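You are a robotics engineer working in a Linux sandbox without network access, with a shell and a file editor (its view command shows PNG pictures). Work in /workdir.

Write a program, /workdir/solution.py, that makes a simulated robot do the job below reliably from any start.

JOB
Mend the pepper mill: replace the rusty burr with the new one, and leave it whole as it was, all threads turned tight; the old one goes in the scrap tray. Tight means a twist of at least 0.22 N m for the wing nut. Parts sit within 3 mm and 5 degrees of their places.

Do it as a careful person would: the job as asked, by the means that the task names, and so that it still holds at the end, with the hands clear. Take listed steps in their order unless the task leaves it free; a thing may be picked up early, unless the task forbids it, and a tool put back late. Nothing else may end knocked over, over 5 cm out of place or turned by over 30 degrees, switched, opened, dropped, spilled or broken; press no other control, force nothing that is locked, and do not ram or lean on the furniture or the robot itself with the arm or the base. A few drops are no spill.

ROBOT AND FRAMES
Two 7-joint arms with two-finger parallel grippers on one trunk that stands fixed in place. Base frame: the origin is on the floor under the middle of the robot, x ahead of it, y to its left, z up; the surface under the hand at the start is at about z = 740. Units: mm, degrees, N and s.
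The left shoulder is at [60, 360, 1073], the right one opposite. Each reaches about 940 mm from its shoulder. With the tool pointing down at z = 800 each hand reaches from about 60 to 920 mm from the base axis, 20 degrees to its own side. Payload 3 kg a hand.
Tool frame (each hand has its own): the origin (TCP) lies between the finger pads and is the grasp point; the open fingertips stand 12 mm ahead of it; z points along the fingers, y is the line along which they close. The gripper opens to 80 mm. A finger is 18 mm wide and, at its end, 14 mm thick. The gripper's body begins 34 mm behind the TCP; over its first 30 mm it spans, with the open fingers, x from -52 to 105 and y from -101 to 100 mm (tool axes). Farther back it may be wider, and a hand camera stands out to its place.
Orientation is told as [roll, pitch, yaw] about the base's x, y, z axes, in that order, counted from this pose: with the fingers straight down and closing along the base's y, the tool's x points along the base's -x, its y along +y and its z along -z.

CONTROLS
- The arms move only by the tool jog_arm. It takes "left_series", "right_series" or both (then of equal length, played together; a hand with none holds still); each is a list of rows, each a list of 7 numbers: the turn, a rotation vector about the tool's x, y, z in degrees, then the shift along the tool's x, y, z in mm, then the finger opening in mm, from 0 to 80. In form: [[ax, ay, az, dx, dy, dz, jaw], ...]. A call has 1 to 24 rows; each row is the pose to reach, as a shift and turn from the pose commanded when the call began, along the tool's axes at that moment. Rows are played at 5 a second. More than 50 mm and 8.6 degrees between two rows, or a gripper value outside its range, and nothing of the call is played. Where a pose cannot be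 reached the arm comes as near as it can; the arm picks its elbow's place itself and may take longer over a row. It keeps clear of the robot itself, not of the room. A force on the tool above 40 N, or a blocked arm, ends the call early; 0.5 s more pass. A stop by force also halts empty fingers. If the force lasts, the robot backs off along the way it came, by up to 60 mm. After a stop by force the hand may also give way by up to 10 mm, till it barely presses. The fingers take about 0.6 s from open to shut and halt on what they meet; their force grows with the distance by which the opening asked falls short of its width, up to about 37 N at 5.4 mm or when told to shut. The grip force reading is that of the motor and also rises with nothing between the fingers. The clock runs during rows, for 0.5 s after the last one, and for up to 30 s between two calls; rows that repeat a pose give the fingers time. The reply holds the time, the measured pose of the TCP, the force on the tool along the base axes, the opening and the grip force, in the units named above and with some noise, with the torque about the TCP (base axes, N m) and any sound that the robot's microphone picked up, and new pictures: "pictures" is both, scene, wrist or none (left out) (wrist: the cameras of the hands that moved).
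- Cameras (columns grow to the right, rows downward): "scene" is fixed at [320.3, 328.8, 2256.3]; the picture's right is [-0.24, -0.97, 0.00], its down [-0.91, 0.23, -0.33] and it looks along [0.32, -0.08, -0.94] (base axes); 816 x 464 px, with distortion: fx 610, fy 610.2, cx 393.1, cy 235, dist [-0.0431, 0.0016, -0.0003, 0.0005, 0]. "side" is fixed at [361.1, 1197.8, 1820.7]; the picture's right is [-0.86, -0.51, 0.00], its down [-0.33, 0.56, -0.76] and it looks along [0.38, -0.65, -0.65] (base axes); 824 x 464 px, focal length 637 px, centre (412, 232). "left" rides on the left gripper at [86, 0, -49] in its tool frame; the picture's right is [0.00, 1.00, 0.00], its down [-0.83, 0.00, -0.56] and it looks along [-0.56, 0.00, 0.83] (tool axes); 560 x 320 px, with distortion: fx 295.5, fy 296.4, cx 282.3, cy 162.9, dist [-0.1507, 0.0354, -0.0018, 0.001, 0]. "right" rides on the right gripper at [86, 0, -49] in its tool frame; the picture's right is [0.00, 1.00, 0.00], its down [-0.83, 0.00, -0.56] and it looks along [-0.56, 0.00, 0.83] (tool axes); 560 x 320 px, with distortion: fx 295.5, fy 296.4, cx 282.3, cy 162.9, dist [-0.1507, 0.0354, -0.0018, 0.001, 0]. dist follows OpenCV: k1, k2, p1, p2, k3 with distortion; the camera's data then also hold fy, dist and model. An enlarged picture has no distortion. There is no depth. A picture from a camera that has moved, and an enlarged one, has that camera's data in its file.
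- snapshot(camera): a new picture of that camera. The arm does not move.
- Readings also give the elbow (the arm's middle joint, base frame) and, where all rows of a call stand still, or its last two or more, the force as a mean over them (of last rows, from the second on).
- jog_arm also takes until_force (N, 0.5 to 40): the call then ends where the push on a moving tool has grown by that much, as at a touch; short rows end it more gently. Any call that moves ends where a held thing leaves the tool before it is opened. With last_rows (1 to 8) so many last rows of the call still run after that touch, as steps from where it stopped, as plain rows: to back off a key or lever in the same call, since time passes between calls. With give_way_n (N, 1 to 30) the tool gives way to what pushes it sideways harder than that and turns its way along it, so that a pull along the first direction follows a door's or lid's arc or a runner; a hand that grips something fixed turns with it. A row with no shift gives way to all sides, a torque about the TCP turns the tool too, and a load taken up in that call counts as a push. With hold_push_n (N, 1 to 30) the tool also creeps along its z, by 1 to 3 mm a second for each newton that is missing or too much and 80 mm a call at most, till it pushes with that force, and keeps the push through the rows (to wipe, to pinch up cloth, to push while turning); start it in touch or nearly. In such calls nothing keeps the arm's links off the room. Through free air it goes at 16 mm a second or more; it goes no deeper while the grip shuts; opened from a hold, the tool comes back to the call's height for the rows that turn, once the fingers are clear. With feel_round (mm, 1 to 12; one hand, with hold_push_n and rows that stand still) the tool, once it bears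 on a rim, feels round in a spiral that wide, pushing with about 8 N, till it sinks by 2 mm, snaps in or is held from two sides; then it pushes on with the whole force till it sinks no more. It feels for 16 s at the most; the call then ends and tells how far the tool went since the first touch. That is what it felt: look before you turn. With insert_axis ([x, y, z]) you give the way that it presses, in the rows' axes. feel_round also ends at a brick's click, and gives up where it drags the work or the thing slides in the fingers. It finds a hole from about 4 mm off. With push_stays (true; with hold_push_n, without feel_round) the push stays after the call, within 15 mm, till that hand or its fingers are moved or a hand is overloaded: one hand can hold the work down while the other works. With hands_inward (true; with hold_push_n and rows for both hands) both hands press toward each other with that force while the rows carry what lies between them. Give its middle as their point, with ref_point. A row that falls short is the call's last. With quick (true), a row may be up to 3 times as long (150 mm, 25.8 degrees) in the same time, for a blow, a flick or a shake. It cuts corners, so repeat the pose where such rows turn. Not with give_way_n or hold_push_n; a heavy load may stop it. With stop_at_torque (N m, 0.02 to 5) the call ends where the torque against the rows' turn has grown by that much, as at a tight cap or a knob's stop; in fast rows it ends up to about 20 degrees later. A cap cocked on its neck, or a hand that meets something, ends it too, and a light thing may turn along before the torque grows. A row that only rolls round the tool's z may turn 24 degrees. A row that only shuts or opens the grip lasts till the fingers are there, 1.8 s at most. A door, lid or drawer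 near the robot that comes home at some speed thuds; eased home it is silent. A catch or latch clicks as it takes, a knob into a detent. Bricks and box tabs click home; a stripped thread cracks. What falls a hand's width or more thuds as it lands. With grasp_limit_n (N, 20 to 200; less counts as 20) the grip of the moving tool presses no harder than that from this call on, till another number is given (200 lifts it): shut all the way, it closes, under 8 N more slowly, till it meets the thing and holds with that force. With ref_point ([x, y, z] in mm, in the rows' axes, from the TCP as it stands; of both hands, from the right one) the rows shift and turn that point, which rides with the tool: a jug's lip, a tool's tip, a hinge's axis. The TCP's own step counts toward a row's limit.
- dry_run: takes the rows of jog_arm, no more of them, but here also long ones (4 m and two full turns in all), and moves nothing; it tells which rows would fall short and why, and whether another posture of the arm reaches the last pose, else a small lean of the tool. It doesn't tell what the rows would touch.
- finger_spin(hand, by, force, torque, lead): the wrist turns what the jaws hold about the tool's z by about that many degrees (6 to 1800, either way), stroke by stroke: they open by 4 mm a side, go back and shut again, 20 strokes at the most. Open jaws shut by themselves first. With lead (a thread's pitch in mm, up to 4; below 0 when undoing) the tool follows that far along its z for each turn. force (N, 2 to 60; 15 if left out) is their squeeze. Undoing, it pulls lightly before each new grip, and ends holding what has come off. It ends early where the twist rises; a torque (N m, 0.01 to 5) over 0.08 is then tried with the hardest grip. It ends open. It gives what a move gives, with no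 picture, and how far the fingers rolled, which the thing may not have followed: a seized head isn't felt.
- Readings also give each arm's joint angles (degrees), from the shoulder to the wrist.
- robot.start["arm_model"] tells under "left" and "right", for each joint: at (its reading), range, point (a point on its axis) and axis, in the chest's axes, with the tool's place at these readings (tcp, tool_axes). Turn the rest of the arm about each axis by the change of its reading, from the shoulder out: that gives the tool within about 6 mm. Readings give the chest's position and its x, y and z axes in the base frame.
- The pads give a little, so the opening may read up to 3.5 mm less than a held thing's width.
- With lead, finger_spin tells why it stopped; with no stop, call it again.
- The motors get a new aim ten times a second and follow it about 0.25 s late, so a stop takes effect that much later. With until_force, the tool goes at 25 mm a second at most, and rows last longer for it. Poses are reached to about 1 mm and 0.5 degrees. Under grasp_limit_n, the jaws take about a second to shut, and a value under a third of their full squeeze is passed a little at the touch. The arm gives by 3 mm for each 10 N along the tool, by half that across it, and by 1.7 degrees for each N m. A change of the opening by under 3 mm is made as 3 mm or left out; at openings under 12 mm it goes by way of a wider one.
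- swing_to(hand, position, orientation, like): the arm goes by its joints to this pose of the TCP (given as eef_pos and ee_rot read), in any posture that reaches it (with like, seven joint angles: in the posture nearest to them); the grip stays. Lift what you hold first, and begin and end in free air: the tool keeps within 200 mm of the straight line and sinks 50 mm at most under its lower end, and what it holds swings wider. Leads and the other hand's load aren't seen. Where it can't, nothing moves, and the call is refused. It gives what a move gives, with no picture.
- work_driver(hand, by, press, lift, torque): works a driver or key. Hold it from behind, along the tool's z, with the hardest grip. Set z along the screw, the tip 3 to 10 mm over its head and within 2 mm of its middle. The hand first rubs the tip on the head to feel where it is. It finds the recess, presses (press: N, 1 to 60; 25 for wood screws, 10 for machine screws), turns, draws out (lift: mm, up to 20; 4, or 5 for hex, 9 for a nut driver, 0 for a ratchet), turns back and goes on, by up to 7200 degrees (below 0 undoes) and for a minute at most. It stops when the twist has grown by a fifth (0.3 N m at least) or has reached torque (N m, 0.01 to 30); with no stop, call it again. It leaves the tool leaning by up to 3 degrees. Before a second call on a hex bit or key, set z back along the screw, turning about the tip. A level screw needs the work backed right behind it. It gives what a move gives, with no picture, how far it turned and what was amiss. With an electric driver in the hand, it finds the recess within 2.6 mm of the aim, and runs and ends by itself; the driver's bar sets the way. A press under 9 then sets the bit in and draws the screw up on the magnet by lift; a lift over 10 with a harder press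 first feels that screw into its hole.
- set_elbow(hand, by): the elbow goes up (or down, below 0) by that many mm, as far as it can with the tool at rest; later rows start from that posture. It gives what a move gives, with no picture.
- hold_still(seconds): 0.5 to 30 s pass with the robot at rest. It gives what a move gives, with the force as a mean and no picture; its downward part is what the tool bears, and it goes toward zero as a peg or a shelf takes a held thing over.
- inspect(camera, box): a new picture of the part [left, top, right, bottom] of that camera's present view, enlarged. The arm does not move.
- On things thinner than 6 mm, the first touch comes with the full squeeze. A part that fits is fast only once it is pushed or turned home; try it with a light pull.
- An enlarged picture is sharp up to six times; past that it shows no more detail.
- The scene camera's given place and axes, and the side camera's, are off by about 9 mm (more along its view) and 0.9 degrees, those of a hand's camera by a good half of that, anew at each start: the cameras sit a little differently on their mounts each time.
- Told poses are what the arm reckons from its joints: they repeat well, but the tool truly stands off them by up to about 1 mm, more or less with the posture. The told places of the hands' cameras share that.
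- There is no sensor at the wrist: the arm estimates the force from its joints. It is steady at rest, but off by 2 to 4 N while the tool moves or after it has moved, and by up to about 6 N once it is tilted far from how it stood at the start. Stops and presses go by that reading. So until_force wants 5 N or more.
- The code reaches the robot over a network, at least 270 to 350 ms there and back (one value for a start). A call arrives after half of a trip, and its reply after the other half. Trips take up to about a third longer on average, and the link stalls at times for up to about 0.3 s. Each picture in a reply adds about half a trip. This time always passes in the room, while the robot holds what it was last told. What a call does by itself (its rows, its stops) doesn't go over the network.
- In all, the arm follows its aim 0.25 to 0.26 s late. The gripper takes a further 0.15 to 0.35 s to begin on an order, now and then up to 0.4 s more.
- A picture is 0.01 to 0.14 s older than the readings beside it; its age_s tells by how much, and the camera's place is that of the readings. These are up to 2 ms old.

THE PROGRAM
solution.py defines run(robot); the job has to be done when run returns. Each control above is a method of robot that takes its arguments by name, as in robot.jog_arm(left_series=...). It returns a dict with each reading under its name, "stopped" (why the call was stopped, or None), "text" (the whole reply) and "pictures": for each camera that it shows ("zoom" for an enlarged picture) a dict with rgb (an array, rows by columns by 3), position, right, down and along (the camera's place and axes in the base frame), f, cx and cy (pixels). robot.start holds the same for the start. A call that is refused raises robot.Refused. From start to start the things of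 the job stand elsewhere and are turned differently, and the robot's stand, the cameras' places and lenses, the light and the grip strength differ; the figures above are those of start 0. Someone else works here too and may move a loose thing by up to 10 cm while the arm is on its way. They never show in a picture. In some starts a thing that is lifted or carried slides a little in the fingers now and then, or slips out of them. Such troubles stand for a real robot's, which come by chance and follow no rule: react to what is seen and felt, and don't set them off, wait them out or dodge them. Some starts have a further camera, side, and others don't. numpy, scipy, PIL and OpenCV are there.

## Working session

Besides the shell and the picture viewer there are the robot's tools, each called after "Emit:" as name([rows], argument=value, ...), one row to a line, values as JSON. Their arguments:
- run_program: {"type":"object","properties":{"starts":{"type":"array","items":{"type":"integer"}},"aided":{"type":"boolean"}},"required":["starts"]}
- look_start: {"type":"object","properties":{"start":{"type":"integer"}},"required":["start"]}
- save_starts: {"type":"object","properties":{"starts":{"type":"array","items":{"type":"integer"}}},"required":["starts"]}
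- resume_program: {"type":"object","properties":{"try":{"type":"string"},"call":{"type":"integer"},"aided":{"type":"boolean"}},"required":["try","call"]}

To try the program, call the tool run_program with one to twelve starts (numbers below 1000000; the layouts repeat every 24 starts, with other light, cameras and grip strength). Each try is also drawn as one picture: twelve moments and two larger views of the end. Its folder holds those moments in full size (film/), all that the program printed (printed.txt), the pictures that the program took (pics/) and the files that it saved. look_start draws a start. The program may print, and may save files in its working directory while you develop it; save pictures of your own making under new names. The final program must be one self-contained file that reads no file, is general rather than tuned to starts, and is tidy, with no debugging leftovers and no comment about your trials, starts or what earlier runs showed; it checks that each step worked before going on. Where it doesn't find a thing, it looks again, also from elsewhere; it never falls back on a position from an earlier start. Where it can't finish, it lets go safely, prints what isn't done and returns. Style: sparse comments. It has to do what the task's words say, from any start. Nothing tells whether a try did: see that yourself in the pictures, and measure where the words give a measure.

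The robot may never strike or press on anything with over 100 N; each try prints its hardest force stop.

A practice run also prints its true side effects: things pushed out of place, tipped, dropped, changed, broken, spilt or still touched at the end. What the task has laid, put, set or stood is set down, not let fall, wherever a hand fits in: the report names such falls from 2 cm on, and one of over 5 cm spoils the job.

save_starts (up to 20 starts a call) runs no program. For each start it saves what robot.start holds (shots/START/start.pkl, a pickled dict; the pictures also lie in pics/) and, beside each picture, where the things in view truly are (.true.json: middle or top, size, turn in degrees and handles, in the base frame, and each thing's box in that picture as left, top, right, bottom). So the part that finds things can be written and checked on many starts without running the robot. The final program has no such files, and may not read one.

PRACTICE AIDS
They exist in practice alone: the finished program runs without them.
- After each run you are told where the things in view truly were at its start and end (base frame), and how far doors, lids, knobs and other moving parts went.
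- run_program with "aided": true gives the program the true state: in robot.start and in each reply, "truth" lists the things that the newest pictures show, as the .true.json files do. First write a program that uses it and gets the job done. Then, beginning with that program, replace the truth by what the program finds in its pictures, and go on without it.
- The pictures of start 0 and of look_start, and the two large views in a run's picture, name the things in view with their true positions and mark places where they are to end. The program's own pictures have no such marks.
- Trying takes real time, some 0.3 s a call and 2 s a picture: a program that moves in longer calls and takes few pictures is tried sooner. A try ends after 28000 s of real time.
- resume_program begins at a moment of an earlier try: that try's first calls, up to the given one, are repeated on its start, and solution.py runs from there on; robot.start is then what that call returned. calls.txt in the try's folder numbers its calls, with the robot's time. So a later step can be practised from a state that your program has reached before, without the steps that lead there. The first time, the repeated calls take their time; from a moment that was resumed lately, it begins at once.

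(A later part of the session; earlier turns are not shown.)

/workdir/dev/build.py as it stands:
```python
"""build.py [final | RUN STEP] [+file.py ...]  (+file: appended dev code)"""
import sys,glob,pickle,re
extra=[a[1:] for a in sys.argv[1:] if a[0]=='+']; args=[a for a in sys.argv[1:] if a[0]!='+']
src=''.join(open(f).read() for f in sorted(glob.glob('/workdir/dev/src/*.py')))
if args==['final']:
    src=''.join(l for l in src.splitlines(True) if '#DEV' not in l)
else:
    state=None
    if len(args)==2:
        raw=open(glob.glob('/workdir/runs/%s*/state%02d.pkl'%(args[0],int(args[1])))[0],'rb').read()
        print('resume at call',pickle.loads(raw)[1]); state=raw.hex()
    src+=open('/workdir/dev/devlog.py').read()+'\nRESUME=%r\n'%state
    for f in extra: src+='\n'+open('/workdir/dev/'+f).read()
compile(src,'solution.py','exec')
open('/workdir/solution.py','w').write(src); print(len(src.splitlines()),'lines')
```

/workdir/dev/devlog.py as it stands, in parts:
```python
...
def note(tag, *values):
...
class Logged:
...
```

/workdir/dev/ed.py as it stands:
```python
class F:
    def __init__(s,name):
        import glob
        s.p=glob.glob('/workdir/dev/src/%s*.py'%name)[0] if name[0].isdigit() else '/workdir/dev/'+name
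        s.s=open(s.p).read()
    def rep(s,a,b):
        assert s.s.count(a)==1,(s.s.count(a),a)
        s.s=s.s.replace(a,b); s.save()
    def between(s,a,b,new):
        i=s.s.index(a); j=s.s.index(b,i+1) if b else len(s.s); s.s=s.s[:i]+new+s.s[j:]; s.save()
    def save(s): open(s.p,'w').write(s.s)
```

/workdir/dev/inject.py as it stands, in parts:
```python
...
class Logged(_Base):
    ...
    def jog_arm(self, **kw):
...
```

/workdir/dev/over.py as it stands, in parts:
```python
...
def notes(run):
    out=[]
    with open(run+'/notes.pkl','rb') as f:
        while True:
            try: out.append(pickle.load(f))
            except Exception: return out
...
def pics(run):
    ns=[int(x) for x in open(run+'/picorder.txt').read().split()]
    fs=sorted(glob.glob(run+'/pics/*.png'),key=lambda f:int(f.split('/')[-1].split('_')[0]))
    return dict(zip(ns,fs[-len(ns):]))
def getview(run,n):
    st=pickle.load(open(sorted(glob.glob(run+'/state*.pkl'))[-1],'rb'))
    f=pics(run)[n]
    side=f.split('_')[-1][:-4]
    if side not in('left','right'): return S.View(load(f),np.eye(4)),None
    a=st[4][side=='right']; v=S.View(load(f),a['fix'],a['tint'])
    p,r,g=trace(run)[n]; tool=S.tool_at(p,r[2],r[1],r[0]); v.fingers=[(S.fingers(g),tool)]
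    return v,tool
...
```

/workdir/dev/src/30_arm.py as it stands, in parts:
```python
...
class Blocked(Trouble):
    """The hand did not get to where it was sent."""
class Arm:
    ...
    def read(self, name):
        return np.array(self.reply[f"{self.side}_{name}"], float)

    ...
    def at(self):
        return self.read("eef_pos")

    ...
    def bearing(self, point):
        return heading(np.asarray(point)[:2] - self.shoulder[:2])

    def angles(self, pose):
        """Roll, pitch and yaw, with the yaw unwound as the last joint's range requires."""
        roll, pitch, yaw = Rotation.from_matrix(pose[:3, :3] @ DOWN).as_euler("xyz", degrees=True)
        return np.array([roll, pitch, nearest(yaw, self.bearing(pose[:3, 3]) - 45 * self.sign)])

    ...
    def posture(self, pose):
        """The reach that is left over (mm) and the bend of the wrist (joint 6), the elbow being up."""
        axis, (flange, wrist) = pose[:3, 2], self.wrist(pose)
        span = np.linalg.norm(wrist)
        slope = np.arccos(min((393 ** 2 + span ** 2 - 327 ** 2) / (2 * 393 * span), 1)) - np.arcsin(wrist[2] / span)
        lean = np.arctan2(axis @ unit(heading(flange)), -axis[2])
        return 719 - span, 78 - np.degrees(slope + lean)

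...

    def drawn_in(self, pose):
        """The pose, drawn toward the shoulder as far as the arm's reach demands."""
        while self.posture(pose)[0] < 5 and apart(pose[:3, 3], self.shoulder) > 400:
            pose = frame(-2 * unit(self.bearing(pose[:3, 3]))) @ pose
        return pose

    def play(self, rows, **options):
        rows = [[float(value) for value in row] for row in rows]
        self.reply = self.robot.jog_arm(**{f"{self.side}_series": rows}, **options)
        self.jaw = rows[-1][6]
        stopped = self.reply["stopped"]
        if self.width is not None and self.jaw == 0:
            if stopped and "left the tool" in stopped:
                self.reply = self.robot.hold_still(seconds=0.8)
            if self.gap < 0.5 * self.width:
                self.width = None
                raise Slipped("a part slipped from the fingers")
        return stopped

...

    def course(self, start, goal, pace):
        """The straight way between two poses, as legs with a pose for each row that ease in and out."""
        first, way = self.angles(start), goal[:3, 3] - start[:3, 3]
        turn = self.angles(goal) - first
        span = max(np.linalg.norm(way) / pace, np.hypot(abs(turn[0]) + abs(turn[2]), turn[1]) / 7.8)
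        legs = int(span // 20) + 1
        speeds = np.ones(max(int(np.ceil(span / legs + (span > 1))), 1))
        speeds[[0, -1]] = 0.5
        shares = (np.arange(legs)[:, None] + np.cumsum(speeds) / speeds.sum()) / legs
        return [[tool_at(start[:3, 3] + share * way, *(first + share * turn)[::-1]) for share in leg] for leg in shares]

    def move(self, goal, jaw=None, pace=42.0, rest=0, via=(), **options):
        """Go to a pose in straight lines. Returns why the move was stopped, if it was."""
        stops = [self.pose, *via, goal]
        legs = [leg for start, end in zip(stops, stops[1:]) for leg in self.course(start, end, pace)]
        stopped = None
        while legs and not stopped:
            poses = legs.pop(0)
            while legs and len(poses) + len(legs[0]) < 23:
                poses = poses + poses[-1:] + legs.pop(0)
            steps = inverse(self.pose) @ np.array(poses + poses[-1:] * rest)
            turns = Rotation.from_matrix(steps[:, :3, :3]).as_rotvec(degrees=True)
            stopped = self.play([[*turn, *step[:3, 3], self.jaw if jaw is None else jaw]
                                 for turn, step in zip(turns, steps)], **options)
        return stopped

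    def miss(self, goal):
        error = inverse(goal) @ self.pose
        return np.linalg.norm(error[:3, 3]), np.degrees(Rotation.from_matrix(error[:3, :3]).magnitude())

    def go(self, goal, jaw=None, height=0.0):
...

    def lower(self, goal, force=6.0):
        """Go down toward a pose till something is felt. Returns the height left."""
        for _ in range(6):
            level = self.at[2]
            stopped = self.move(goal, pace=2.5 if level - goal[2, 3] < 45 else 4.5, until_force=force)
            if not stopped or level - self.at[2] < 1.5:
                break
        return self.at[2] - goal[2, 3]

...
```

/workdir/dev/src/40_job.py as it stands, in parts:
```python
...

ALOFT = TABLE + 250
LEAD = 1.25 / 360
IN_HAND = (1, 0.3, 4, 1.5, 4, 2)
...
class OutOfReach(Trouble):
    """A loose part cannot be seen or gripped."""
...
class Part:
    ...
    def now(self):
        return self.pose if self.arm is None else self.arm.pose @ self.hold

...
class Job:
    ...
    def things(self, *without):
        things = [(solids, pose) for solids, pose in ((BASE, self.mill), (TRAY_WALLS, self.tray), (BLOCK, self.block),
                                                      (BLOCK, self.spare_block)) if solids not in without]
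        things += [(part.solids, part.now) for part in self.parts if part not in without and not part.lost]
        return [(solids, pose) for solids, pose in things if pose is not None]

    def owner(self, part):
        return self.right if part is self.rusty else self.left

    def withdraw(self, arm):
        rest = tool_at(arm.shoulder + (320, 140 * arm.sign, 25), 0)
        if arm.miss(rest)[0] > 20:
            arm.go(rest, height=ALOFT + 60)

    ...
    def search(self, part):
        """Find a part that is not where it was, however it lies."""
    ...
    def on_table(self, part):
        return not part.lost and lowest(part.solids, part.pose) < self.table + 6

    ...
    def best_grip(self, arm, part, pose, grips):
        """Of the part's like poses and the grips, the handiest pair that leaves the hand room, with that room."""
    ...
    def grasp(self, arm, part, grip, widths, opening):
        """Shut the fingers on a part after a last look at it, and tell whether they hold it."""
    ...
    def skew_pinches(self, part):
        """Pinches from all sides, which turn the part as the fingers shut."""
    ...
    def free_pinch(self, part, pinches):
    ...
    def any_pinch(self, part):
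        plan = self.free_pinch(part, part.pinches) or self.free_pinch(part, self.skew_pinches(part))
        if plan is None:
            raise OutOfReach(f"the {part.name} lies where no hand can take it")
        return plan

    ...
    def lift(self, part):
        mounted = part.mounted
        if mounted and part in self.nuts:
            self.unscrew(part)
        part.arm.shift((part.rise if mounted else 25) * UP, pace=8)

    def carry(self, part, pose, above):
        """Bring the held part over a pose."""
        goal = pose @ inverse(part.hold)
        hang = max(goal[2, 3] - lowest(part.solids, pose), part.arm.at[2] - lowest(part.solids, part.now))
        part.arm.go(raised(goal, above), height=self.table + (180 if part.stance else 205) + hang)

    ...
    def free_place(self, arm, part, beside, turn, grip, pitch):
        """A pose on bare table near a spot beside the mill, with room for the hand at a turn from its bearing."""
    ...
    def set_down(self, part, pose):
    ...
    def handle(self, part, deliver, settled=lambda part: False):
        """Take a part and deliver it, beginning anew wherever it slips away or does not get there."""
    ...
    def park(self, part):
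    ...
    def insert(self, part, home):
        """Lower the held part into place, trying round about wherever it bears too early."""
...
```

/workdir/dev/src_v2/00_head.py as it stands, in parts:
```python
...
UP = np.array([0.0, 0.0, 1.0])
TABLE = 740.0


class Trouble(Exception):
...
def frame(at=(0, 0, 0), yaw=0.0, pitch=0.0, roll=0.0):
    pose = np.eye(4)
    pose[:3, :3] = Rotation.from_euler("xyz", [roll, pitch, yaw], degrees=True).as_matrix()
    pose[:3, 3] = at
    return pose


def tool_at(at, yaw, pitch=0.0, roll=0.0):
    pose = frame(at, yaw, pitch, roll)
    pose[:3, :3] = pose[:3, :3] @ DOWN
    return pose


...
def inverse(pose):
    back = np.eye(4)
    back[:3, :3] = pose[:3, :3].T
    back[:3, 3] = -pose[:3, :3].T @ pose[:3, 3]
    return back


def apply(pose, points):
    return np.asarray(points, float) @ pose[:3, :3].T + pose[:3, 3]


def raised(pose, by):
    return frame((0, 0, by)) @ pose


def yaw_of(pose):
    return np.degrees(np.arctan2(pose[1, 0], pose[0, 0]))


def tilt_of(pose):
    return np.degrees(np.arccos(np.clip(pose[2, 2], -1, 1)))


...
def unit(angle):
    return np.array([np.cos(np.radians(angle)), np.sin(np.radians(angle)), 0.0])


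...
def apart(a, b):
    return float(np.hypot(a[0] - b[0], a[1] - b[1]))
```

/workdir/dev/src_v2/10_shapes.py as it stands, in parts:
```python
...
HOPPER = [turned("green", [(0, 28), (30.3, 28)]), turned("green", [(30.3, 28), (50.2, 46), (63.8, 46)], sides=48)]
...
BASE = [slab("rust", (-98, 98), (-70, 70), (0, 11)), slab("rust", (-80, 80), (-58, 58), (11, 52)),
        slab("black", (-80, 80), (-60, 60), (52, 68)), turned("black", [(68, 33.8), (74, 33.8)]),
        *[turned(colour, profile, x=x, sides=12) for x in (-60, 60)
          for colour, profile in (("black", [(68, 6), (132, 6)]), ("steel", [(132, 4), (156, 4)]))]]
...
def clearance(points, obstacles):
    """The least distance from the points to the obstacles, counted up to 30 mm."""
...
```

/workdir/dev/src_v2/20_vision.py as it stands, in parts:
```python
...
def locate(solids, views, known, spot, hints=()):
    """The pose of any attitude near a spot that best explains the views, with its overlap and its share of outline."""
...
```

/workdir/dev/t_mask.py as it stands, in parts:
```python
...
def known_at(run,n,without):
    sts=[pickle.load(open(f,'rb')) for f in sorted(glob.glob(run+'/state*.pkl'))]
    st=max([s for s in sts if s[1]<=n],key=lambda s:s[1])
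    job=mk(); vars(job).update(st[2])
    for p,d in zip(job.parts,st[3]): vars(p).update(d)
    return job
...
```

```bash
cd /workdir && python - <<'E'
import sys; sys.path.insert(0,'dev')
from ed import F
a=F('30')
a.between('    def drawn_in(self','    def play(self','''    def drawn_in(self, pose, spare=5.0):
        """The pose, drawn toward the shoulder as far as the arm's reach demands."""
        for _ in range(5):
            lack = min(spare - self.posture(pose)[0], apart(pose[:3, 3], self.shoulder) - 400)
            if lack > 0:
                pose = frame(-lack * unit(self.bearing(pose[:3, 3]))) @ pose
        return pose

''')
a.between('    def course(self','    def miss(self','''    def course(self, start, goal, pace):
        """The way between two poses, straight where the reach allows, in legs that ease in and out: a pose for each row."""
        def along(share):
            return self.drawn_in(tool_at(start[:3, 3] + share * way, *(first + share * turn)[::-1]), spare)

        first, way = self.angles(start), goal[:3, 3] - start[:3, 3]
        turn, spare = self.angles(goal) - first, min(5, self.posture(start)[0], self.posture(goal)[0])
        length = 20 * np.linalg.norm(np.diff([along(k / 20)[:3, 3] for k in range(21)], axis=0), axis=1).max()
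        span = max(length / pace, np.hypot(abs(turn[0]) + abs(turn[2]), turn[1]) / 7.8)
        legs = int(span // 20) + 1
        speeds = np.ones(max(int(np.ceil(span / legs + (span > 1))), 1))
        speeds[[0, -1]] = 0.5
        return [[along((leg + share) / legs) for share in np.cumsum(speeds) / speeds.sum()] for leg in range(legs)]

    def move(self, goal, jaw=None, pace=42.0, rest=0, via=(), **options):
        """Go to a pose by way of others. Returns why the move was stopped, if it was."""
        stops = [self.pose, *via, goal]
        legs = [leg for start, end in zip(stops, stops[1:]) for leg in self.course(start, end, pace)]
        stopped = None
        while legs and not stopped:
            poses = legs.pop(0)
            while legs and len(poses) + len(legs[0]) < 23:
                poses = poses + poses[-1:] + legs.pop(0)
            steps = inverse(self.pose) @ np.array(poses + poses[-1:] * rest)
            turns = Rotation.from_matrix(steps[:, :3, :3]).as_rotvec(degrees=True)
            rows = [[*turn, *step[:3, 3], self.jaw if jaw is None else jaw] for turn, step in zip(turns, steps)]
            stopped = self.play(rows, **options) or (None if self.near(poses[-1], 7, 3) else "the hand fell short")
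        return stopped

''')
a.between('    def miss(self','    def lower(self','''    def near(self, goal, distance, angle):
        error = inverse(goal) @ self.pose
        return np.linalg.norm(error[:3, 3]) < distance and Rotation.from_matrix(error[:3, :3]).magnitude() < np.radians(angle)

    def go(self, goal, jaw=None, height=0.0):
        """Move through free air, crossing over at a given height or higher, and make sure of arriving."""
        for attempt in range(4):
            if attempt == 2:
                self.unwind()
                height = max(height, ALOFT + 40)
            ends = () if self.near(raised(goal, self.at[2] - goal[2, 3]), 25, 20) else (self.pose, goal)
            via = [self.drawn_in(raised(end, height - end[2, 3])) for end in ends if end[2, 3] < height - 5]
            stopped = self.move(goal, jaw, via=via)
            if self.near(goal, 5, 3):
                return
            if stopped and "short" not in stopped:
                raise Blocked(f"the {self.side} hand was stopped on its way: {stopped}")
        raise Blocked(f"the {self.side} hand cannot get to {goal[:3, 3].round()}")

    def unwind(self):
        """Take up the easiest posture again, high over the table, when joints have run into their ends."""
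        aloft = tool_at(self.shoulder + (620, 0, 10), 0)
        self.move(aloft, via=[self.drawn_in(raised(self.pose, aloft[2, 3] - self.at[2]))])
        note("UNWIND", self.pose, self.read("joint angles"))  #DEV
        if self.at[2] > aloft[2, 3] - 30:
            with suppress(self.robot.Refused):
                self.reply = self.robot.swing_to(hand=self.side, position=aloft[:3, 3].tolist(), orientation=[0.0, 0.0, 0.0],
                                                 like=self.easy_joints)

    def settle(self, goal):
        for _ in range(3):
            if not self.near(goal, 0.45, 0.25):
                self.move(goal, rest=1)

''')
h=F('00'); h.rep('TABLE = 740.0\n','TABLE = 740.0\nALOFT = TABLE + 250\n')
j=F('40')
j.rep('ALOFT = TABLE + 250\n','')
j.rep('if arm.miss(rest)[0] > 20:','if not arm.near(rest, 20, 20):')
E
grep -n "miss(" dev/src/*.py; cat > dev/x5.py <<'E'
def run(robot):
    robot = Logged(robot); job = Job(robot); robot.job = job
    job.mill = frame((800, 120, 740), -90)
    arm = job.left
    job.withdraw(job.right); job.withdraw(arm)
    arm.go(tool_at((690, 400, 990), 10), height=ALOFT)
    arm.go(tool_at((571.4, 457.3, 1078.8), 11, 15), height=ALOFT)
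    note("posture", arm.read("joint angles"))
    with suppress(Blocked):
        arm.go(tool_at((668, 569, 808), -150, 40), 47, ALOFT)
    note("got", arm.pose, arm.read("joint angles"))
    grip = job.hopper.grips[0]
    for where, turn in (((780, 305), -72), ((700, 400), -72), ((700, 400), -20), ((700, 400), -120), ((700, 400), 20), ((700, 400), 70)):
        pose = frame((*where, 740 + 100), arm.bearing(where) + turn)
        start = pose @ grip
        arm.go(start, 10, ALOFT)
        pivot = frame(arm.at, yaw_of(pose))
        tips = [pivot @ frame(roll=-a) @ inverse(pivot) @ start for a in (42, 84, 126)]
        stopped = arm.move(tips[-1], via=tips[:-1])
        note("tipped", where, turn, stopped, tilt_of(arm.pose @ inverse(grip)), arm.pose, arm.read("joint angles"), arm.read("elbow"))
        robot.snapshot(camera="scene")
        stopped = arm.move(start, via=tips[-2::-1]) if not stopped else arm.move(start)
        note("back", stopped, arm.pose)
    job.withdraw(arm)
E
python dev/build.py +x5.py
```

```text
1679 lines
```

Emit:
run_program(starts=[0], aided=true)

```text
start 0: the program ran to its end; ended at 135 s after 39 calls; force stops 0; side effects: none; picture: runs/036_start0/film.png
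truly, at the start (base frame, mm): burr middle [716.0, -80.0, 813.0], turned -107.0 degrees; green hopper middle [800.0, 120.0, 840.0], turned -90.0 degrees; red bridge middle [800.0, 120.0, 883.0], turned -90.0 degrees; crank middle [833.0, 101.0, 927.0], turned -30.0 degrees; wing nut middle [800.0, 180.0, 892.0], turned -90.0 degrees; wing nut middle [800.0, 60.0, 892.0], turned -90.0 degrees; rusty burr middle [800.0, 120.0, 861.0], turned -90.0 degrees; scrap tray top [820.0, -195.0, 744.0], turned -90.0 degrees; spindle block middle [716.0, -80.0, 750.0], turned -107.0 degrees; scrap tray middle [820.0, -195.0, 754.0], turned -90.0 degrees
truly, at the end (base frame, mm): burr middle [716.0, -80.0, 813.0], turned -107.0 degrees; green hopper middle [800.0, 120.0, 840.0], turned -90.0 degrees; red bridge middle [800.0, 120.0, 883.0], turned -90.0 degrees; crank middle [833.0, 101.0, 927.0], turned -30.0 degrees; wing nut middle [800.0, 180.0, 892.0], turned -90.0 degrees; wing nut middle [800.0, 60.0, 892.0], turned -90.0 degrees; rusty burr middle [800.0, 120.0, 861.0], turned -90.0 degrees; scrap tray top [820.0, -195.0, 744.0], turned -90.0 degrees
```

```bash
cd /workdir && cut -c1-230 runs/036_start0/log.txt | grep -v truth; head -8 runs/036_start0/trace.txt | sed -E 's/F\[.*gap/gap/'
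```

```text
   4   11.5 posture [ -1.4   4.   -9.5 110.1   0.7  80.6   0.1]
   6   19.5 got T[668.3 568.5 807.9 | 0.2 40.0 -149.7] [ -23.4   38.1    0.1  106.  -132.3    5.8  -42.3]
   9   31.9 tipped (780, 305) -72 the hand fell short 66.79 T[735.3 296.9 908.9 | -72.1 -15.1 -35.6] [-15.8  82.1  21.3  25.1  38.  118.6 -45.1] [ 379.1  419.1 1039.9]
  11   36.4 back None T[736.5 296.6 908.9 | 0.1 -44.6 -76.3]
  14   48.1 tipped (700, 400) -72 None 126.02 [659.9 385.8 907.6 | -62.9 -24.7 150.7] [-35.5  73.2  21.1  66.5  62.6 124.4 -11.4] [ 342.   524.2 1091. ]
  17   56.3 back None T[659.2 385.2 907.8 | -0.4 -45.2 -68.3]
  20   68.2 tipped (700, 400) -20 None 126.03 [686.2 359.0 909.1 | -62.8 -24.6 -157.6] [-52.4  56.1  35.9 110.8  92.   84.5 -45.8] [ 281.2  568.  1193.8]
  23   76.5 back None T[686.1 358.2 908.3 | -0.1 -45.2 -16.1]
  25   85.9 tipped (700, 400) -120 the hand fell short 43.74 T[659.8 420.5 908.9 | -53.2 -30.3 -82.0] [-17.1  77.7  19.6  22.3   4.3 136.1 -98.5] [ 379.   428.9 1063.9]
  27   90.1 back None T[662.0 421.8 908.5 | -0.1 -45.2 -116.6]
  31  106.2 tipped (700, 400) 20 None 126.24 [716.6 356.8 908.8 | -62.5 -24.6 -117.7] [ -4.1  41.4  -2.1 125.2 161.  102.7 -56.5] [ 330.1  382.2 1255.9]
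  34  114.6 back None T[715.4 359.1 909.3 | 0.2 -44.8 23.5]
  36  124.8 tipped (700, 400) 70 the hand fell short 73.77 T[742.1 384.2 909.8 | -77.1 -10.1 116.1] [ 71.9  98.7 -76.7 101.  163.4   3.1  17. ] [ 232.2   91.  1006. ]
  38  129.7 back None T[741.7 386.0 908.7 | 0.0 -44.9 73.6]
1 2.5 jog_arm r [379.6, -500.2, 1098.1] [0.1, -0.1, 0.0] gap 79.9  J[-8, -38, -14, 150, -9, 68, -16]
2 5.2 jog_arm l [379.5, 499.7, 1098.1] [-0.1, 0.0, 0.0] gap 79.9  J[-7, -38, -14, 149, -10, 69, -15]
3 8.8 jog_arm l [690.4, 401.2, 989.7] [0.0, 0.0, 9.9] gap 79.9  J[2, 19, -6, 106, 2, 56, 4]
4 11.5 jog_arm l [572.1, 455.6, 1078.5] [0.0, 14.7, 11.3] gap 79.9  J[-1, 4, -10, 110, 1, 81, 0]
5 14.7 jog_arm l [619.7, 512.3, 1033.9] [-0.3, 27.5, -69.7] gap 47.0  J[-2, 11, -6, 111, -28, 68, -65]
6 19.5 jog_arm l [668.3, 568.5, 807.9] [0.2, 40.0, -149.7] gap 47.0  J[-23, 38, 0, 106, -132, 6, -42]
7 25.2 jog_arm l [736.0, 296.8, 989.3] [-0.4, -45.0, -76.5] gap 10.0  J[-24, 28, 24, 102, 43, 53, -107]
8 26.6 jog_arm l [737.0, 296.7, 908.7] [0.6, -44.8, -76.8] gap 10.0  J[-23, 35, 24, 102, 45, 46, -113]
```

```bash
cd /workdir && ls runs/036_start0/pics runs/036_start0/film; sed -n 19,23p runs/036_start0/trace.txt; python - <<'E'
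import cv2,glob,numpy as np
fs=sorted(glob.glob('/workdir/runs/036_start0/pics/*scene.png'))
fl=sorted(glob.glob('/workdir/runs/036_start0/film/*.png'))
ims=[cv2.imread(f) for f in (fs[-4],fs[-5])]
cv2.imwrite('/tmp/m1.png',np.hstack(ims))
E
```

```text
runs/036_start0/film:
00_0s.png
01_11s.png
02_25s.png
03_32s.png
04_46s.png
05_56s.png
06_77s.png
07_86s.png
08_104s.png
09_115s.png
10_125s.png
11_135s.png

runs/036_start0/pics:
000_left.json
000_left.png
000_right.json
000_right.png
000_scene.json
000_scene.png
000_side.json
000_side.png
015_scene.json
015_scene.png
022_scene.json
022_scene.png
030_scene.json
030_scene.png
037_scene.json
037_scene.png
045_scene.json
045_scene.png
052_scene.json
052_scene.png
19 65.7 jog_arm l [685.1, 358.3, 909.5] [-85.8, -4.0, 28.7] F[-2.4, 0.4, -0.3] T[0.08, -0.64, 0.43] gap 10.0  J[-46, 39, 32, 115, 86, 65, -64]
20 68.2 jog_arm l [686.2, 359.0, 909.1] [-117.2, 24.6, 22.4] F[-1.2, 0.6, -0.5] T[0.22, -0.54, 0.36] gap 10.0  J[-52, 56, 36, 111, 92, 84, -46]
21 68.2 snapshot l None None FNone TNone gap None  J[]
22 72.9 jog_arm l [684.7, 358.3, 908.9] [-51.4, -31.8, 17.1] F[-0.4, 0.1, -1.2] T[0.26, -0.52, 0.2] gap 10.0  J[-36, 26, 31, 121, 86, 36, -84]
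23 76.5 jog_arm l [686.1, 358.2, 908.3] [-0.1, -45.2, -16.1] F[-0.3, 0.1, -1.7] T[0.21, -0.54, -0.26] gap 10.0  J[-17, 24, 23, 115, 125, 3, -141]
```

View /tmp/m1.png

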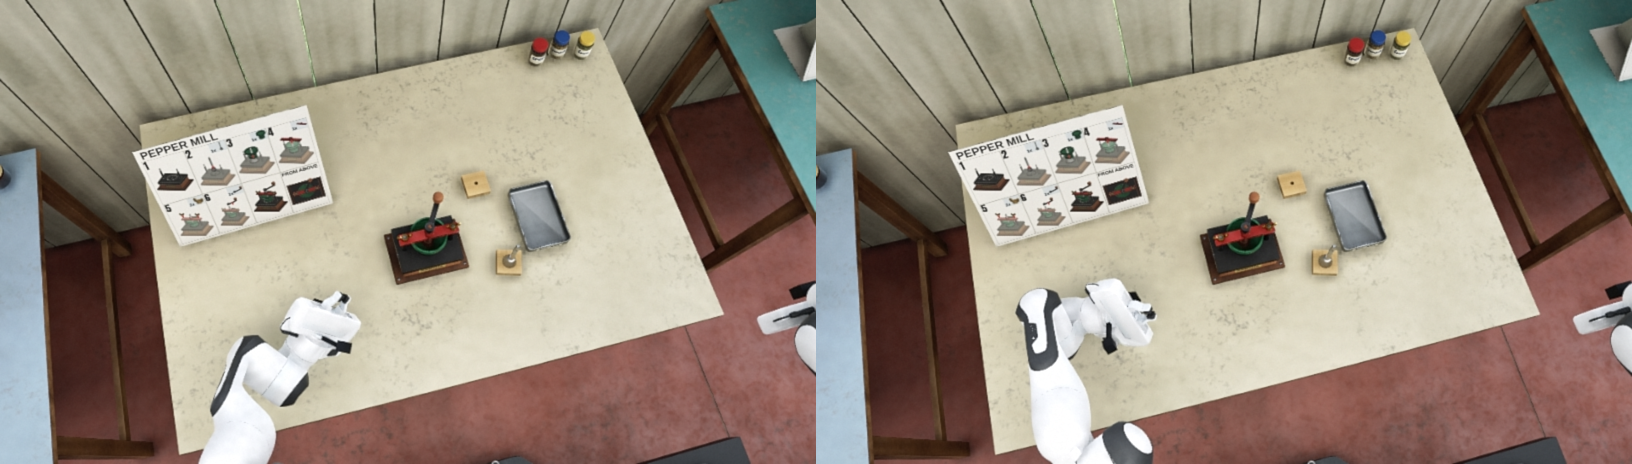

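```bash
cd /workdir && cat dev/t_mask.py; python dev/t_mask.py 035_start2 6 230 232 234; cp /tmp/m1.png /tmp/m2.png; tr '\n' ' ' < runs/035_start10/picorder.txt | cut -c150-330; python dev/t_mask.py 035_start10 6 305 307 309; python - <<'E'
import cv2,numpy as np
a,b=cv2.imread('/tmp/m2.png'),cv2.imread('/tmp/m1.png'); cv2.imwrite('/tmp/m1.png',np.vstack([a,b]))
E
```

```text
import sys; sys.path.insert(0,'/workdir/dev')
from over import *
from t_room import mk
def known_at(run,n,without):
    sts=[pickle.load(open(f,'rb')) for f in sorted(glob.glob(run+'/state*.pkl'))]
    st=max([s for s in sts if s[1]<=n],key=lambda s:s[1])
    job=mk(); vars(job).update(st[2])
    for p,d in zip(job.parts,st[3]): vars(p).update(d)
    return job
if __name__=='__main__':
    run=glob.glob('/workdir/runs/'+sys.argv[1]+'*')[0]; k=int(sys.argv[2]); ims=[]
    for n in map(int,sys.argv[3:]):
        n=max(m for m in pics(run) if m<=n)
        job=known_at(run,n,k); part=job.parts[k]; v,_=getview(run,n)
        mask,vis=S.colour_mask(v,part.solids,job.things(part),0)
        im=v.rgb.astype(np.uint8).copy(); o=im.copy(); o[~vis]//=3; o[mask]=(255,0,255)
        cv2.putText(im,str(n),(3,14),0,0.5,(255,255,0),1); ims+=[im,o]
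    sheet(ims,'/tmp/m1.png',4 if len(ims)>4 else 2)
3 255 257 259 261 270 279 283 296 298 300 302 305 307 309 312 315 324 332 334 336 338 341 351 361 363 365 374 385 387 389 398 408 410 412 421 474 476 478 487 541 543 569 578 583 609
```

View /tmp/m1.png

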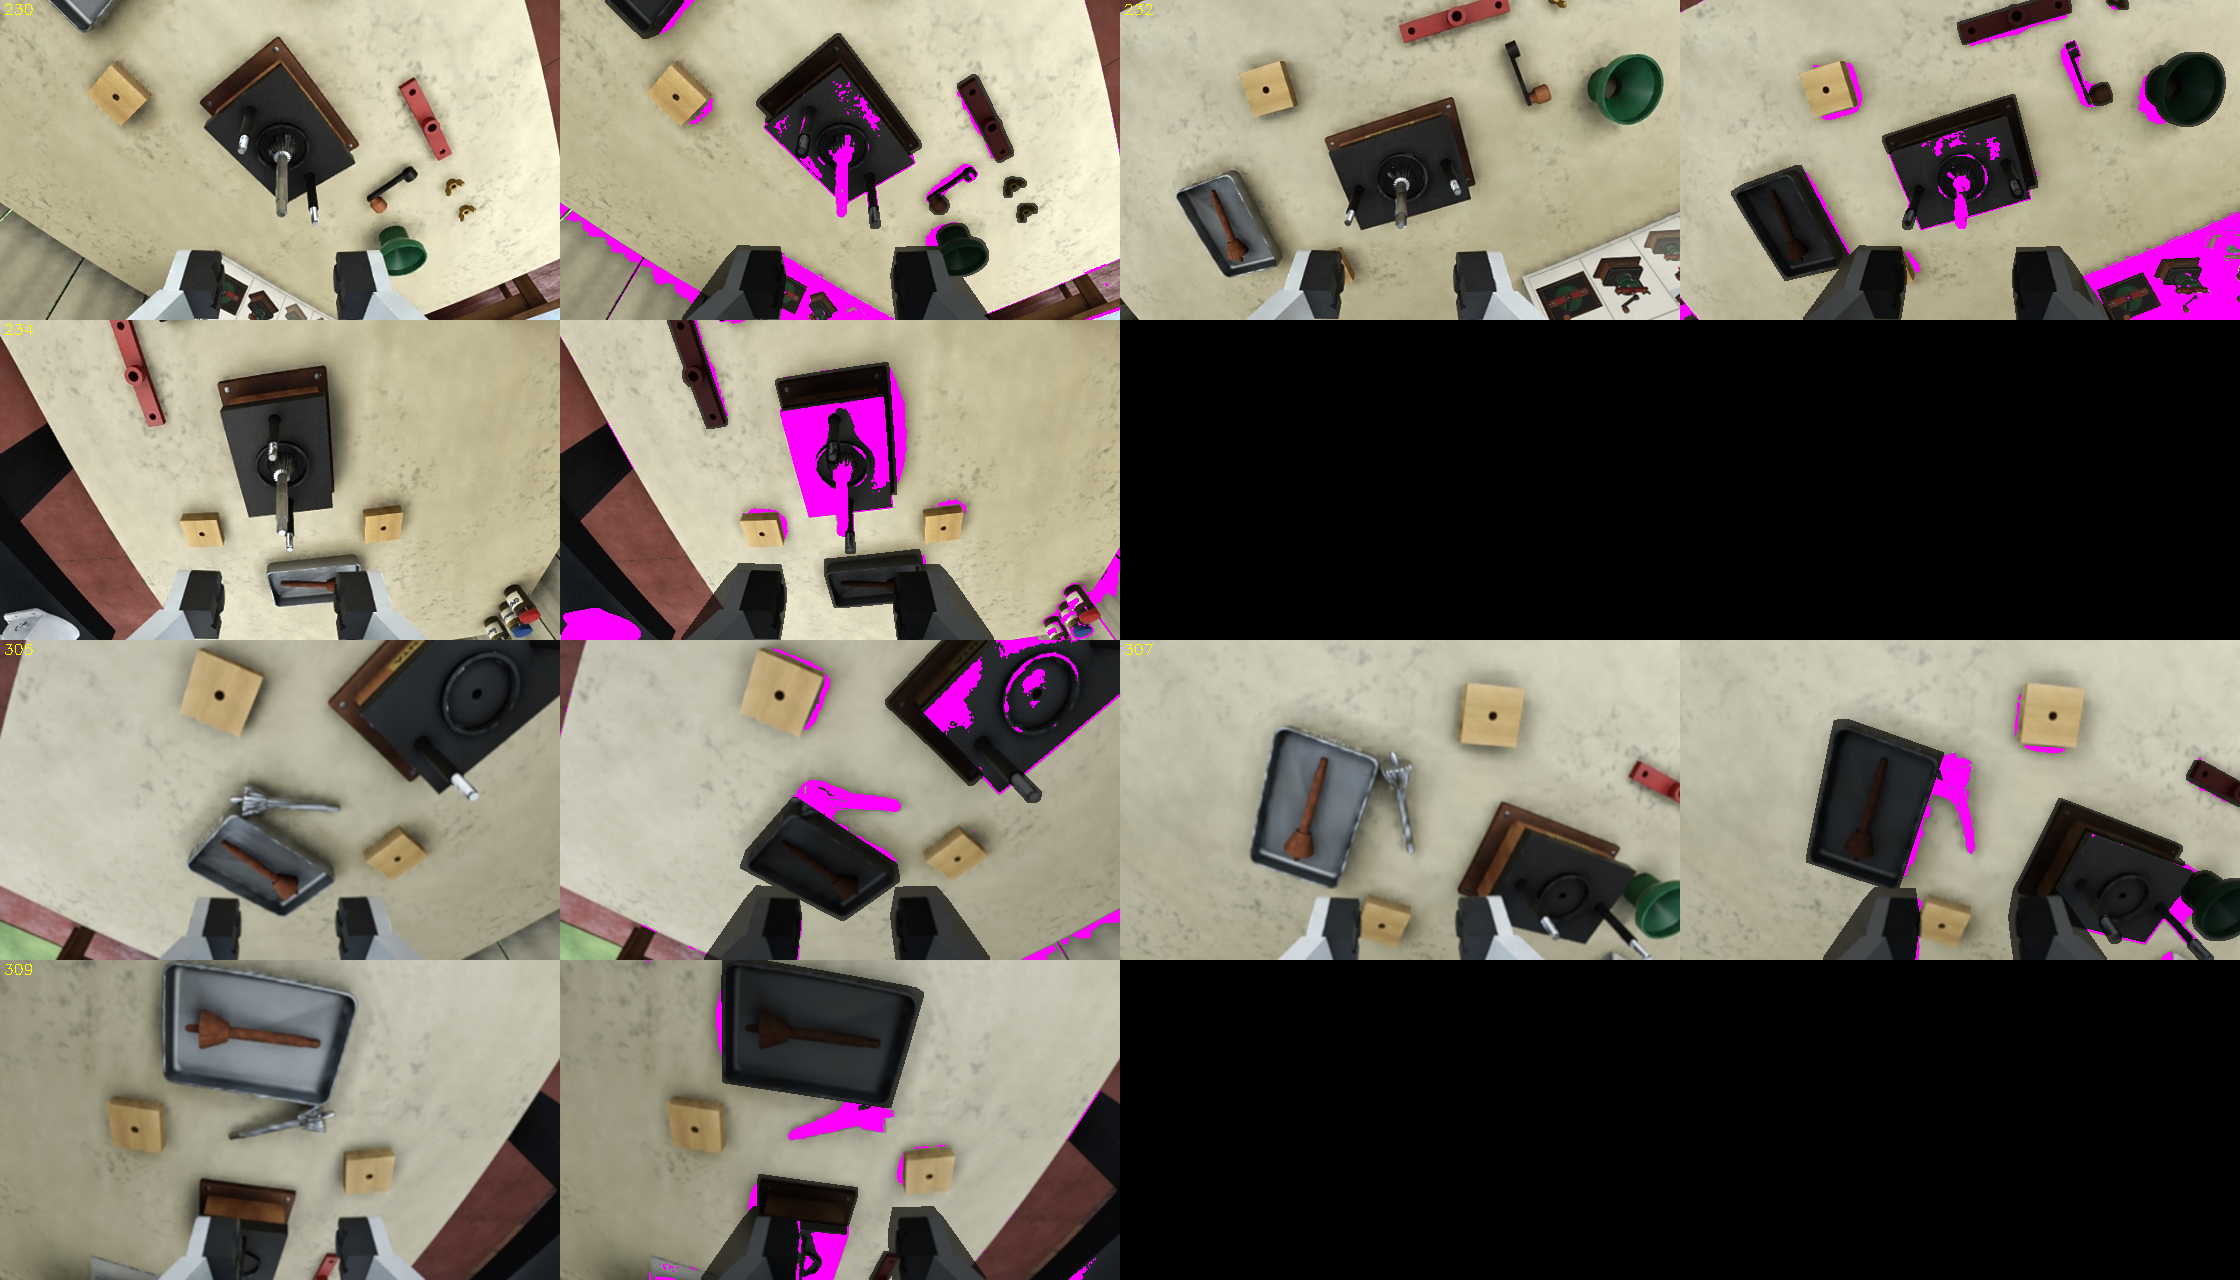

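```bash
cd /workdir && python - <<'E'
import sys; sys.path.insert(0,'dev')
from ed import F
v=F('20')
v.rep('expit((light + 1.1) / 0.08),','expit((light + 0.8) / 0.06),')
j=F('40')
j.rep('''        if cover < 0.4 or share < 0.35:
            return False
        if lowest''','''        buried = clearance(apply(pose, [part.centre]), [(BASE[:3], self.mill)]) < 0
        plain = cover > 0.4 and share > 0.35 or part is self.burr and cover > 0.1 and share > 0.55
        if buried or not (plain or cover > 0.25 and self.in_hopper(part, pose)):
            return False
        if lowest''')
j.rep('''    # ------------------------------------------------------------ gripping
''','''    def in_hopper(self, part, pose):
        return part in self.nuts and clearance(apply(pose, [part.centre]), [(HOPPER, self.hopper.now)]) < 0

    # ------------------------------------------------------------ gripping
''')
j.rep('''                self.rearrange(part, *self.any_pinch(part))
''','''                self.set_free(part)
''')
j.rep('''                self.rearrange(part, arm, grip, part.width, arm.angles(grip)[1])''','''                self.rearrange(part, part.beside, arm, grip, part.width, arm.angles(grip)[1])''')
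j.between('    def any_pinch(self','        if self.grasp(arm, part, grip, (2.5','''    def set_free(self, part):
        """Lay a part where its usual grip fits, or else clear away a loose part that bars the way to it."""
        def distance(other):
            return apart(apply(other.pose, other.centre), spot)

        spot, loose = apply(part.pose, part.centre), [other for other in self.parts[:5] if other is not part and self.on_table(other)]
        far_off = max((other.beside for other in self.parts[:5]), key=lambda beside: apart(self.mill[:2, 3] + beside, spot))
        for mover in [part] + sorted([other for other in loose if distance(other) < 150], key=distance):
            plan = self.free_pinch(mover, mover.pinches) or self.free_pinch(mover, self.skew_pinches(mover))
            if plan:
                return self.rearrange(mover, part.beside if mover is part else far_off, *plan)
            if mover is self.hopper and mover is not part:
                mover.beside = far_off
                return self.park(mover)
        raise OutOfReach(f"the {part.name} lies where no hand can take it")

    def rearrange(self, part, beside, arm, grip, width, pitch):
        """Take a part by a grip and lay it in the open, the tool turned to a pitch."""
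        note("rearrange " + part.name, part.pose, arm.side, part.pose @ grip, width, pitch)  #DEV
        place = self.free_place(arm, part, beside if arm is self.owner(part) else (-170, -130), -85, grip, pitch)
''')
j.between('    def clear_base(self','    def insert(self','''    def empty_hopper(self):
        """Tip the hopper out over bare table."""
        def pour(part):
            self.lift(part)
            self.carry(part, place, 110)
            upright, pivot = part.arm.pose, frame(part.arm.at, yaw_of(place))
            tips = [pivot @ frame(roll=-angle) @ inverse(pivot) @ upright for angle in (40, 80, 120, 80, 40)]
            stopped = part.arm.move(upright, via=tips)
            note("POURED", stopped, part.arm.pose)  #DEV
            self.set_down(part, part.pose)
            return True

        place = self.free_place(self.left, self.hopper, (-90, 270), -25, self.hopper.grips[0], -45)
        self.left.unwind()
        self.handle(self.hopper, pour, self.on_table)
        return place

    def clear_base(self):
        """Fetch whatever has fallen onto the mill or into the hopper."""
        for part in self.parts[:5]:
            if not self.on_table(part):
                with suppress(OutOfReach):
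                    self.search(part)
                if part in self.nuts and (part.lost or self.in_hopper(part, part.pose)):
                    part.pose, part.lost = self.empty_hopper(), True
            if not self.on_table(part):
                self.park(part)

''')
j.rep('''                if not (spare_rounds and parts and apart(parts[0].pose[:3, 3], self.mill[:3, 3]) < 200):
                    raise''','''                if not spare_rounds or not parts or self.on_table(parts[0]) or apart(parts[0].pose[:3, 3], self.mill[:3, 3]) > 200:
                    raise''')
E
cat > dev/t_loc.py <<'E'
import sys; sys.path.insert(0,'/workdir/dev')
from t_mask import *
def again(run,k,n,spot):
    run=glob.glob('/workdir/runs/'+run+'*')[0]; P=sorted(pics(run)); ns=[m for m in P if m<=n][-3:]
    job=known_at(run,n,k); part=job.parts[k]
    views=[getview(run,m)[0] for m in ns]; spot=np.array(spot,float)
    hints=[S.raised(part.home,by)@S.frame(yaw=y) for by in (0,7,14) for y in range(0,part.period,10)]
    pose,cover,share=S.locate(part.solids,views,job.things(part),spot,hints*(S.apart(spot,part.home[:3,3])<60))
    print(run[-12:],n,pose[:3,3].round(1),round(S.tilt_of(pose)),round(cover,2),round(share,2))
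if __name__=='__main__':
    for d in sorted(glob.glob('/workdir/runs/03[0-5]*')):
        for n,t,v in notes(d):
            if t=='examine new burr':
                print('   was',v[0][:3,3].round(1),round(v[4]),round(v[1],2),round(v[2],2),end=' -> ')
                try: again(d.split('/')[-1],6,n,v[3])
                except Exception as e: print('err',e)
E
python dev/build.py && python dev/t_loc.py
```

```text
1689 linesTraceback (most recent call last):
  File "/workdir/dev/t_loc.py", line 12, in <module>
    for n,t,v in notes(d):
                 ~~~~~^^^
  File "/workdir/dev/over.py", line 6, in notes
    with open(run+'/notes.pkl','rb') as f:
         ~~~~^^^^^^^^^^^^^^^^^^^^^^^
FileNotFoundError: [Errno 2] No such file or directory: '/workdir/runs/031_start4/notes.pkl'
```

```bash
cd /workdir && sed -i "s/03\[0-5\]/03[02345]/" dev/t_loc.py && python dev/t_loc.py
```

```text
   was [765.3 197.3 786.5] 44 0.16 0.24 -> /035_start10 302 [752.8 212.  829.3] 54 0.04 0.25
   was [ 717.7 -127.5  765.3] 99 0.44 0.62 -> /035_start10 309 [ 716.8 -126.4  762.8] 97 0.49 0.61
   was [529.   76.3 761.7] 98 0.53 0.84 -> /035_start10 338 [529.   76.2 761.7] 98 0.57 0.85
   was [799.4 119.1 791. ] 0 0.15 0.7 -> s/035_start2 234 [799.4 119.1 791. ] 0 0.22 0.7
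   was [799.2 118.4 790.6] 0 0.15 0.73 -> s/035_start2 242 [799.2 118.4 790.6] 0 0.23 0.73
   was [799.7 118.2 791.3] 1 0.16 0.72 -> s/035_start2 248 [799.7 118.2 791.3] 1 0.25 0.72
   was [792.1 112.1 899. ] 127 0.21 0.19 -> s/035_start2 256 [783.5 125.2 908.5] 159 0.21 0.28
   was [692.3 308.1 734.4] 30 0.11 0.3 -> s/035_start2 263 [714.5 308.9 741.3] 19 0.11 0.24
   was [768.8 123.  904.9] 130 0.16 0.27 -> s/035_start2 271 [798.8 122.4 921.6] 176 0.18 0.27
   was [641.6  26.8 757.6] 90 0.05 0.17 -> s/035_start2 277 [633.6  27.3 755.8] 90 0.06 0.16
```

```bash
cd /workdir && python - <<'E'
import sys; sys.path.insert(0,'dev')
from ed import F
j=F('40')
j.between('    def take(self, part)','    def skew_pinches','''    def usual_plan(self, part):
        """The usual grip as (arm, grip, width, the tool's pitch with the part upright), if there is room for it."""
        arm, threaded = self.owner(part), part in self.nuts and part.mounted
        part.pose, grip, room = self.best_grip(arm, part, part.pose, [raised(grip, 2.7 * threaded) for grip in part.grips])
        note("grip " + part.name, part.pose, room)  #DEV
        return (arm, grip, part.width, arm.angles(grip)[1]) if threaded or room > -1 else None

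    def take(self, part):
        """Get a part into its usual grip."""
        if part.lost:
            self.search(part)
        for attempt in range(12):
            plan = self.usual_plan(part)
            if plan is None or attempt in (5, 9) and not part.mounted:
                self.set_free(part)
            elif tilt_of(part.pose) > 25 and not part.stance:
                self.rearrange(part, part.beside, *plan)
            elif self.grasp(part, *plan[:2], (part.width - 2.5, part.width + 2.5), part.opening):
                return
        raise OutOfReach(f"the {part.name} cannot be gripped")

''')
j.between('    def set_free(self','    def rearrange(self','''    def set_free(self, part):
        """Lay a part where its usual grip fits, or else clear away a loose part that bars the way to it."""
        plan = self.free_pinch(part, part.pinches) or self.free_pinch(part, self.skew_pinches(part))
        if plan:
            return self.rearrange(part, part.beside, *plan)
        far_off = max((other.beside for other in self.covers), key=lambda beside: apart(self.mill[:2, 3] + beside, part.spot))
        for other in sorted(self.covers, key=lambda other: apart(other.spot, part.spot)):
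            if other is not part and self.on_table(other) and apart(other.spot, part.spot) < 150:
                plan = self.usual_plan(other) or self.free_pinch(other, other.pinches)
                if plan:
                    return self.rearrange(other, far_off, *plan)
        raise OutOfReach(f"the {part.name} lies where no hand can take it")

''')
j.rep('def grasp(self, arm, part, grip, widths','def grasp(self, part, arm, grip, widths')
j.rep('self.grasp(arm, part, grip, (2.5','self.grasp(part, arm, grip, (2.5')
j.rep('''    @property
    def mounted(self):''','''    @property
    def spot(self):
        return apply(self.pose, self.centre)

    @property
    def mounted(self):''')
j.rep('''self.rusty, self.burr = self.parts
''','''self.rusty, self.burr = self.parts
        self.covers = self.parts[:5]
''')
j.rep('for part in self.parts[:5]:','for part in self.covers:')
j.rep('frame(apply(part.pose, part.centre)), self.things(part))','frame(part.spot), self.things(part))')
j.rep('last = apply(part.pose, part.centre) * (1, 1, 0)','last = part.spot * (1, 1, 0)')
j.rep('apart(parts[0].pose[:3, 3], self.mill[:3, 3]) > 200','apart(parts[0].spot, self.mill[:3, 3]) > 200')
E
cat > dev/script.py <<'E'
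# DEV: scripted drops, keyed by the new burr's x: (part index, carry number, x, y, z of the part's origin)
SCRIPT = eval(open("/workdir/dev/script.txt").read())
_carry = Job.carry


def carry(self, part, pose, above):
    if not hasattr(self, "plan"):
        self.plan, self.counts = list(SCRIPT[min(SCRIPT, key=lambda k: apart(k, self.block[:3, 3]))]), {}
    index = self.parts.index(part)
    self.counts[index] = self.counts.get(index, 0) + 1
    for entry in self.plan:
        if entry[:2] == (index, self.counts[index]):
            target = part.now.copy()
            target[:3, 3] = entry[2:5]
            if len(entry) > 5:
                target = frame(entry[2:5], yaw_of(part.arm.pose), entry[5]) @ inverse(frame(part.now[:3, 3], yaw_of(part.arm.pose))) @ part.now
            _carry(self, part, target, 0)
            note("INJECT " + part.name, part.now)
            side = part.arm.side + "_series"
            self.robot.jog_arm(**{side: [[0, 0, 0, 0, 0, 0, float(part.arm.width + 12)]] * 3})
            part.arm.play([[0, 0, 0, 0, 0, 0, 0]] * 4)
    _carry(self, part, pose, above)


Job.carry = carry
E
cat > dev/script.txt <<'E'
{(716,-80): [(2,1,770,118,905)],
 (637,-27): [(2,2,828,112,905)],
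 (681,-22): [(1,2,772,135,915),(6,1,770,100,900)],
 (662,-29): [(2,1,755,70,900),(0,2,810,100,945)],
 (751,-54): [(1,1,700,590,800,60),(4,1,800,200,945)],
 (643,-37): [(1,2,845,185,905),(3,1,790,140,945)],
 (788,-58): [(2,1,712,118,800,50),(5,1,790,130,930)],
 (788,-50): [(6,1,740,-20,900),(4,2,800,150,945)],
 (666,15): [(2,1,690,40,900),(0,1,800,140,945)],
 (700,-9): [(3,2,805,118,945),(2,2,800,52,912)]}
E
python dev/build.py +script.py
```

```text
1720 lines
```

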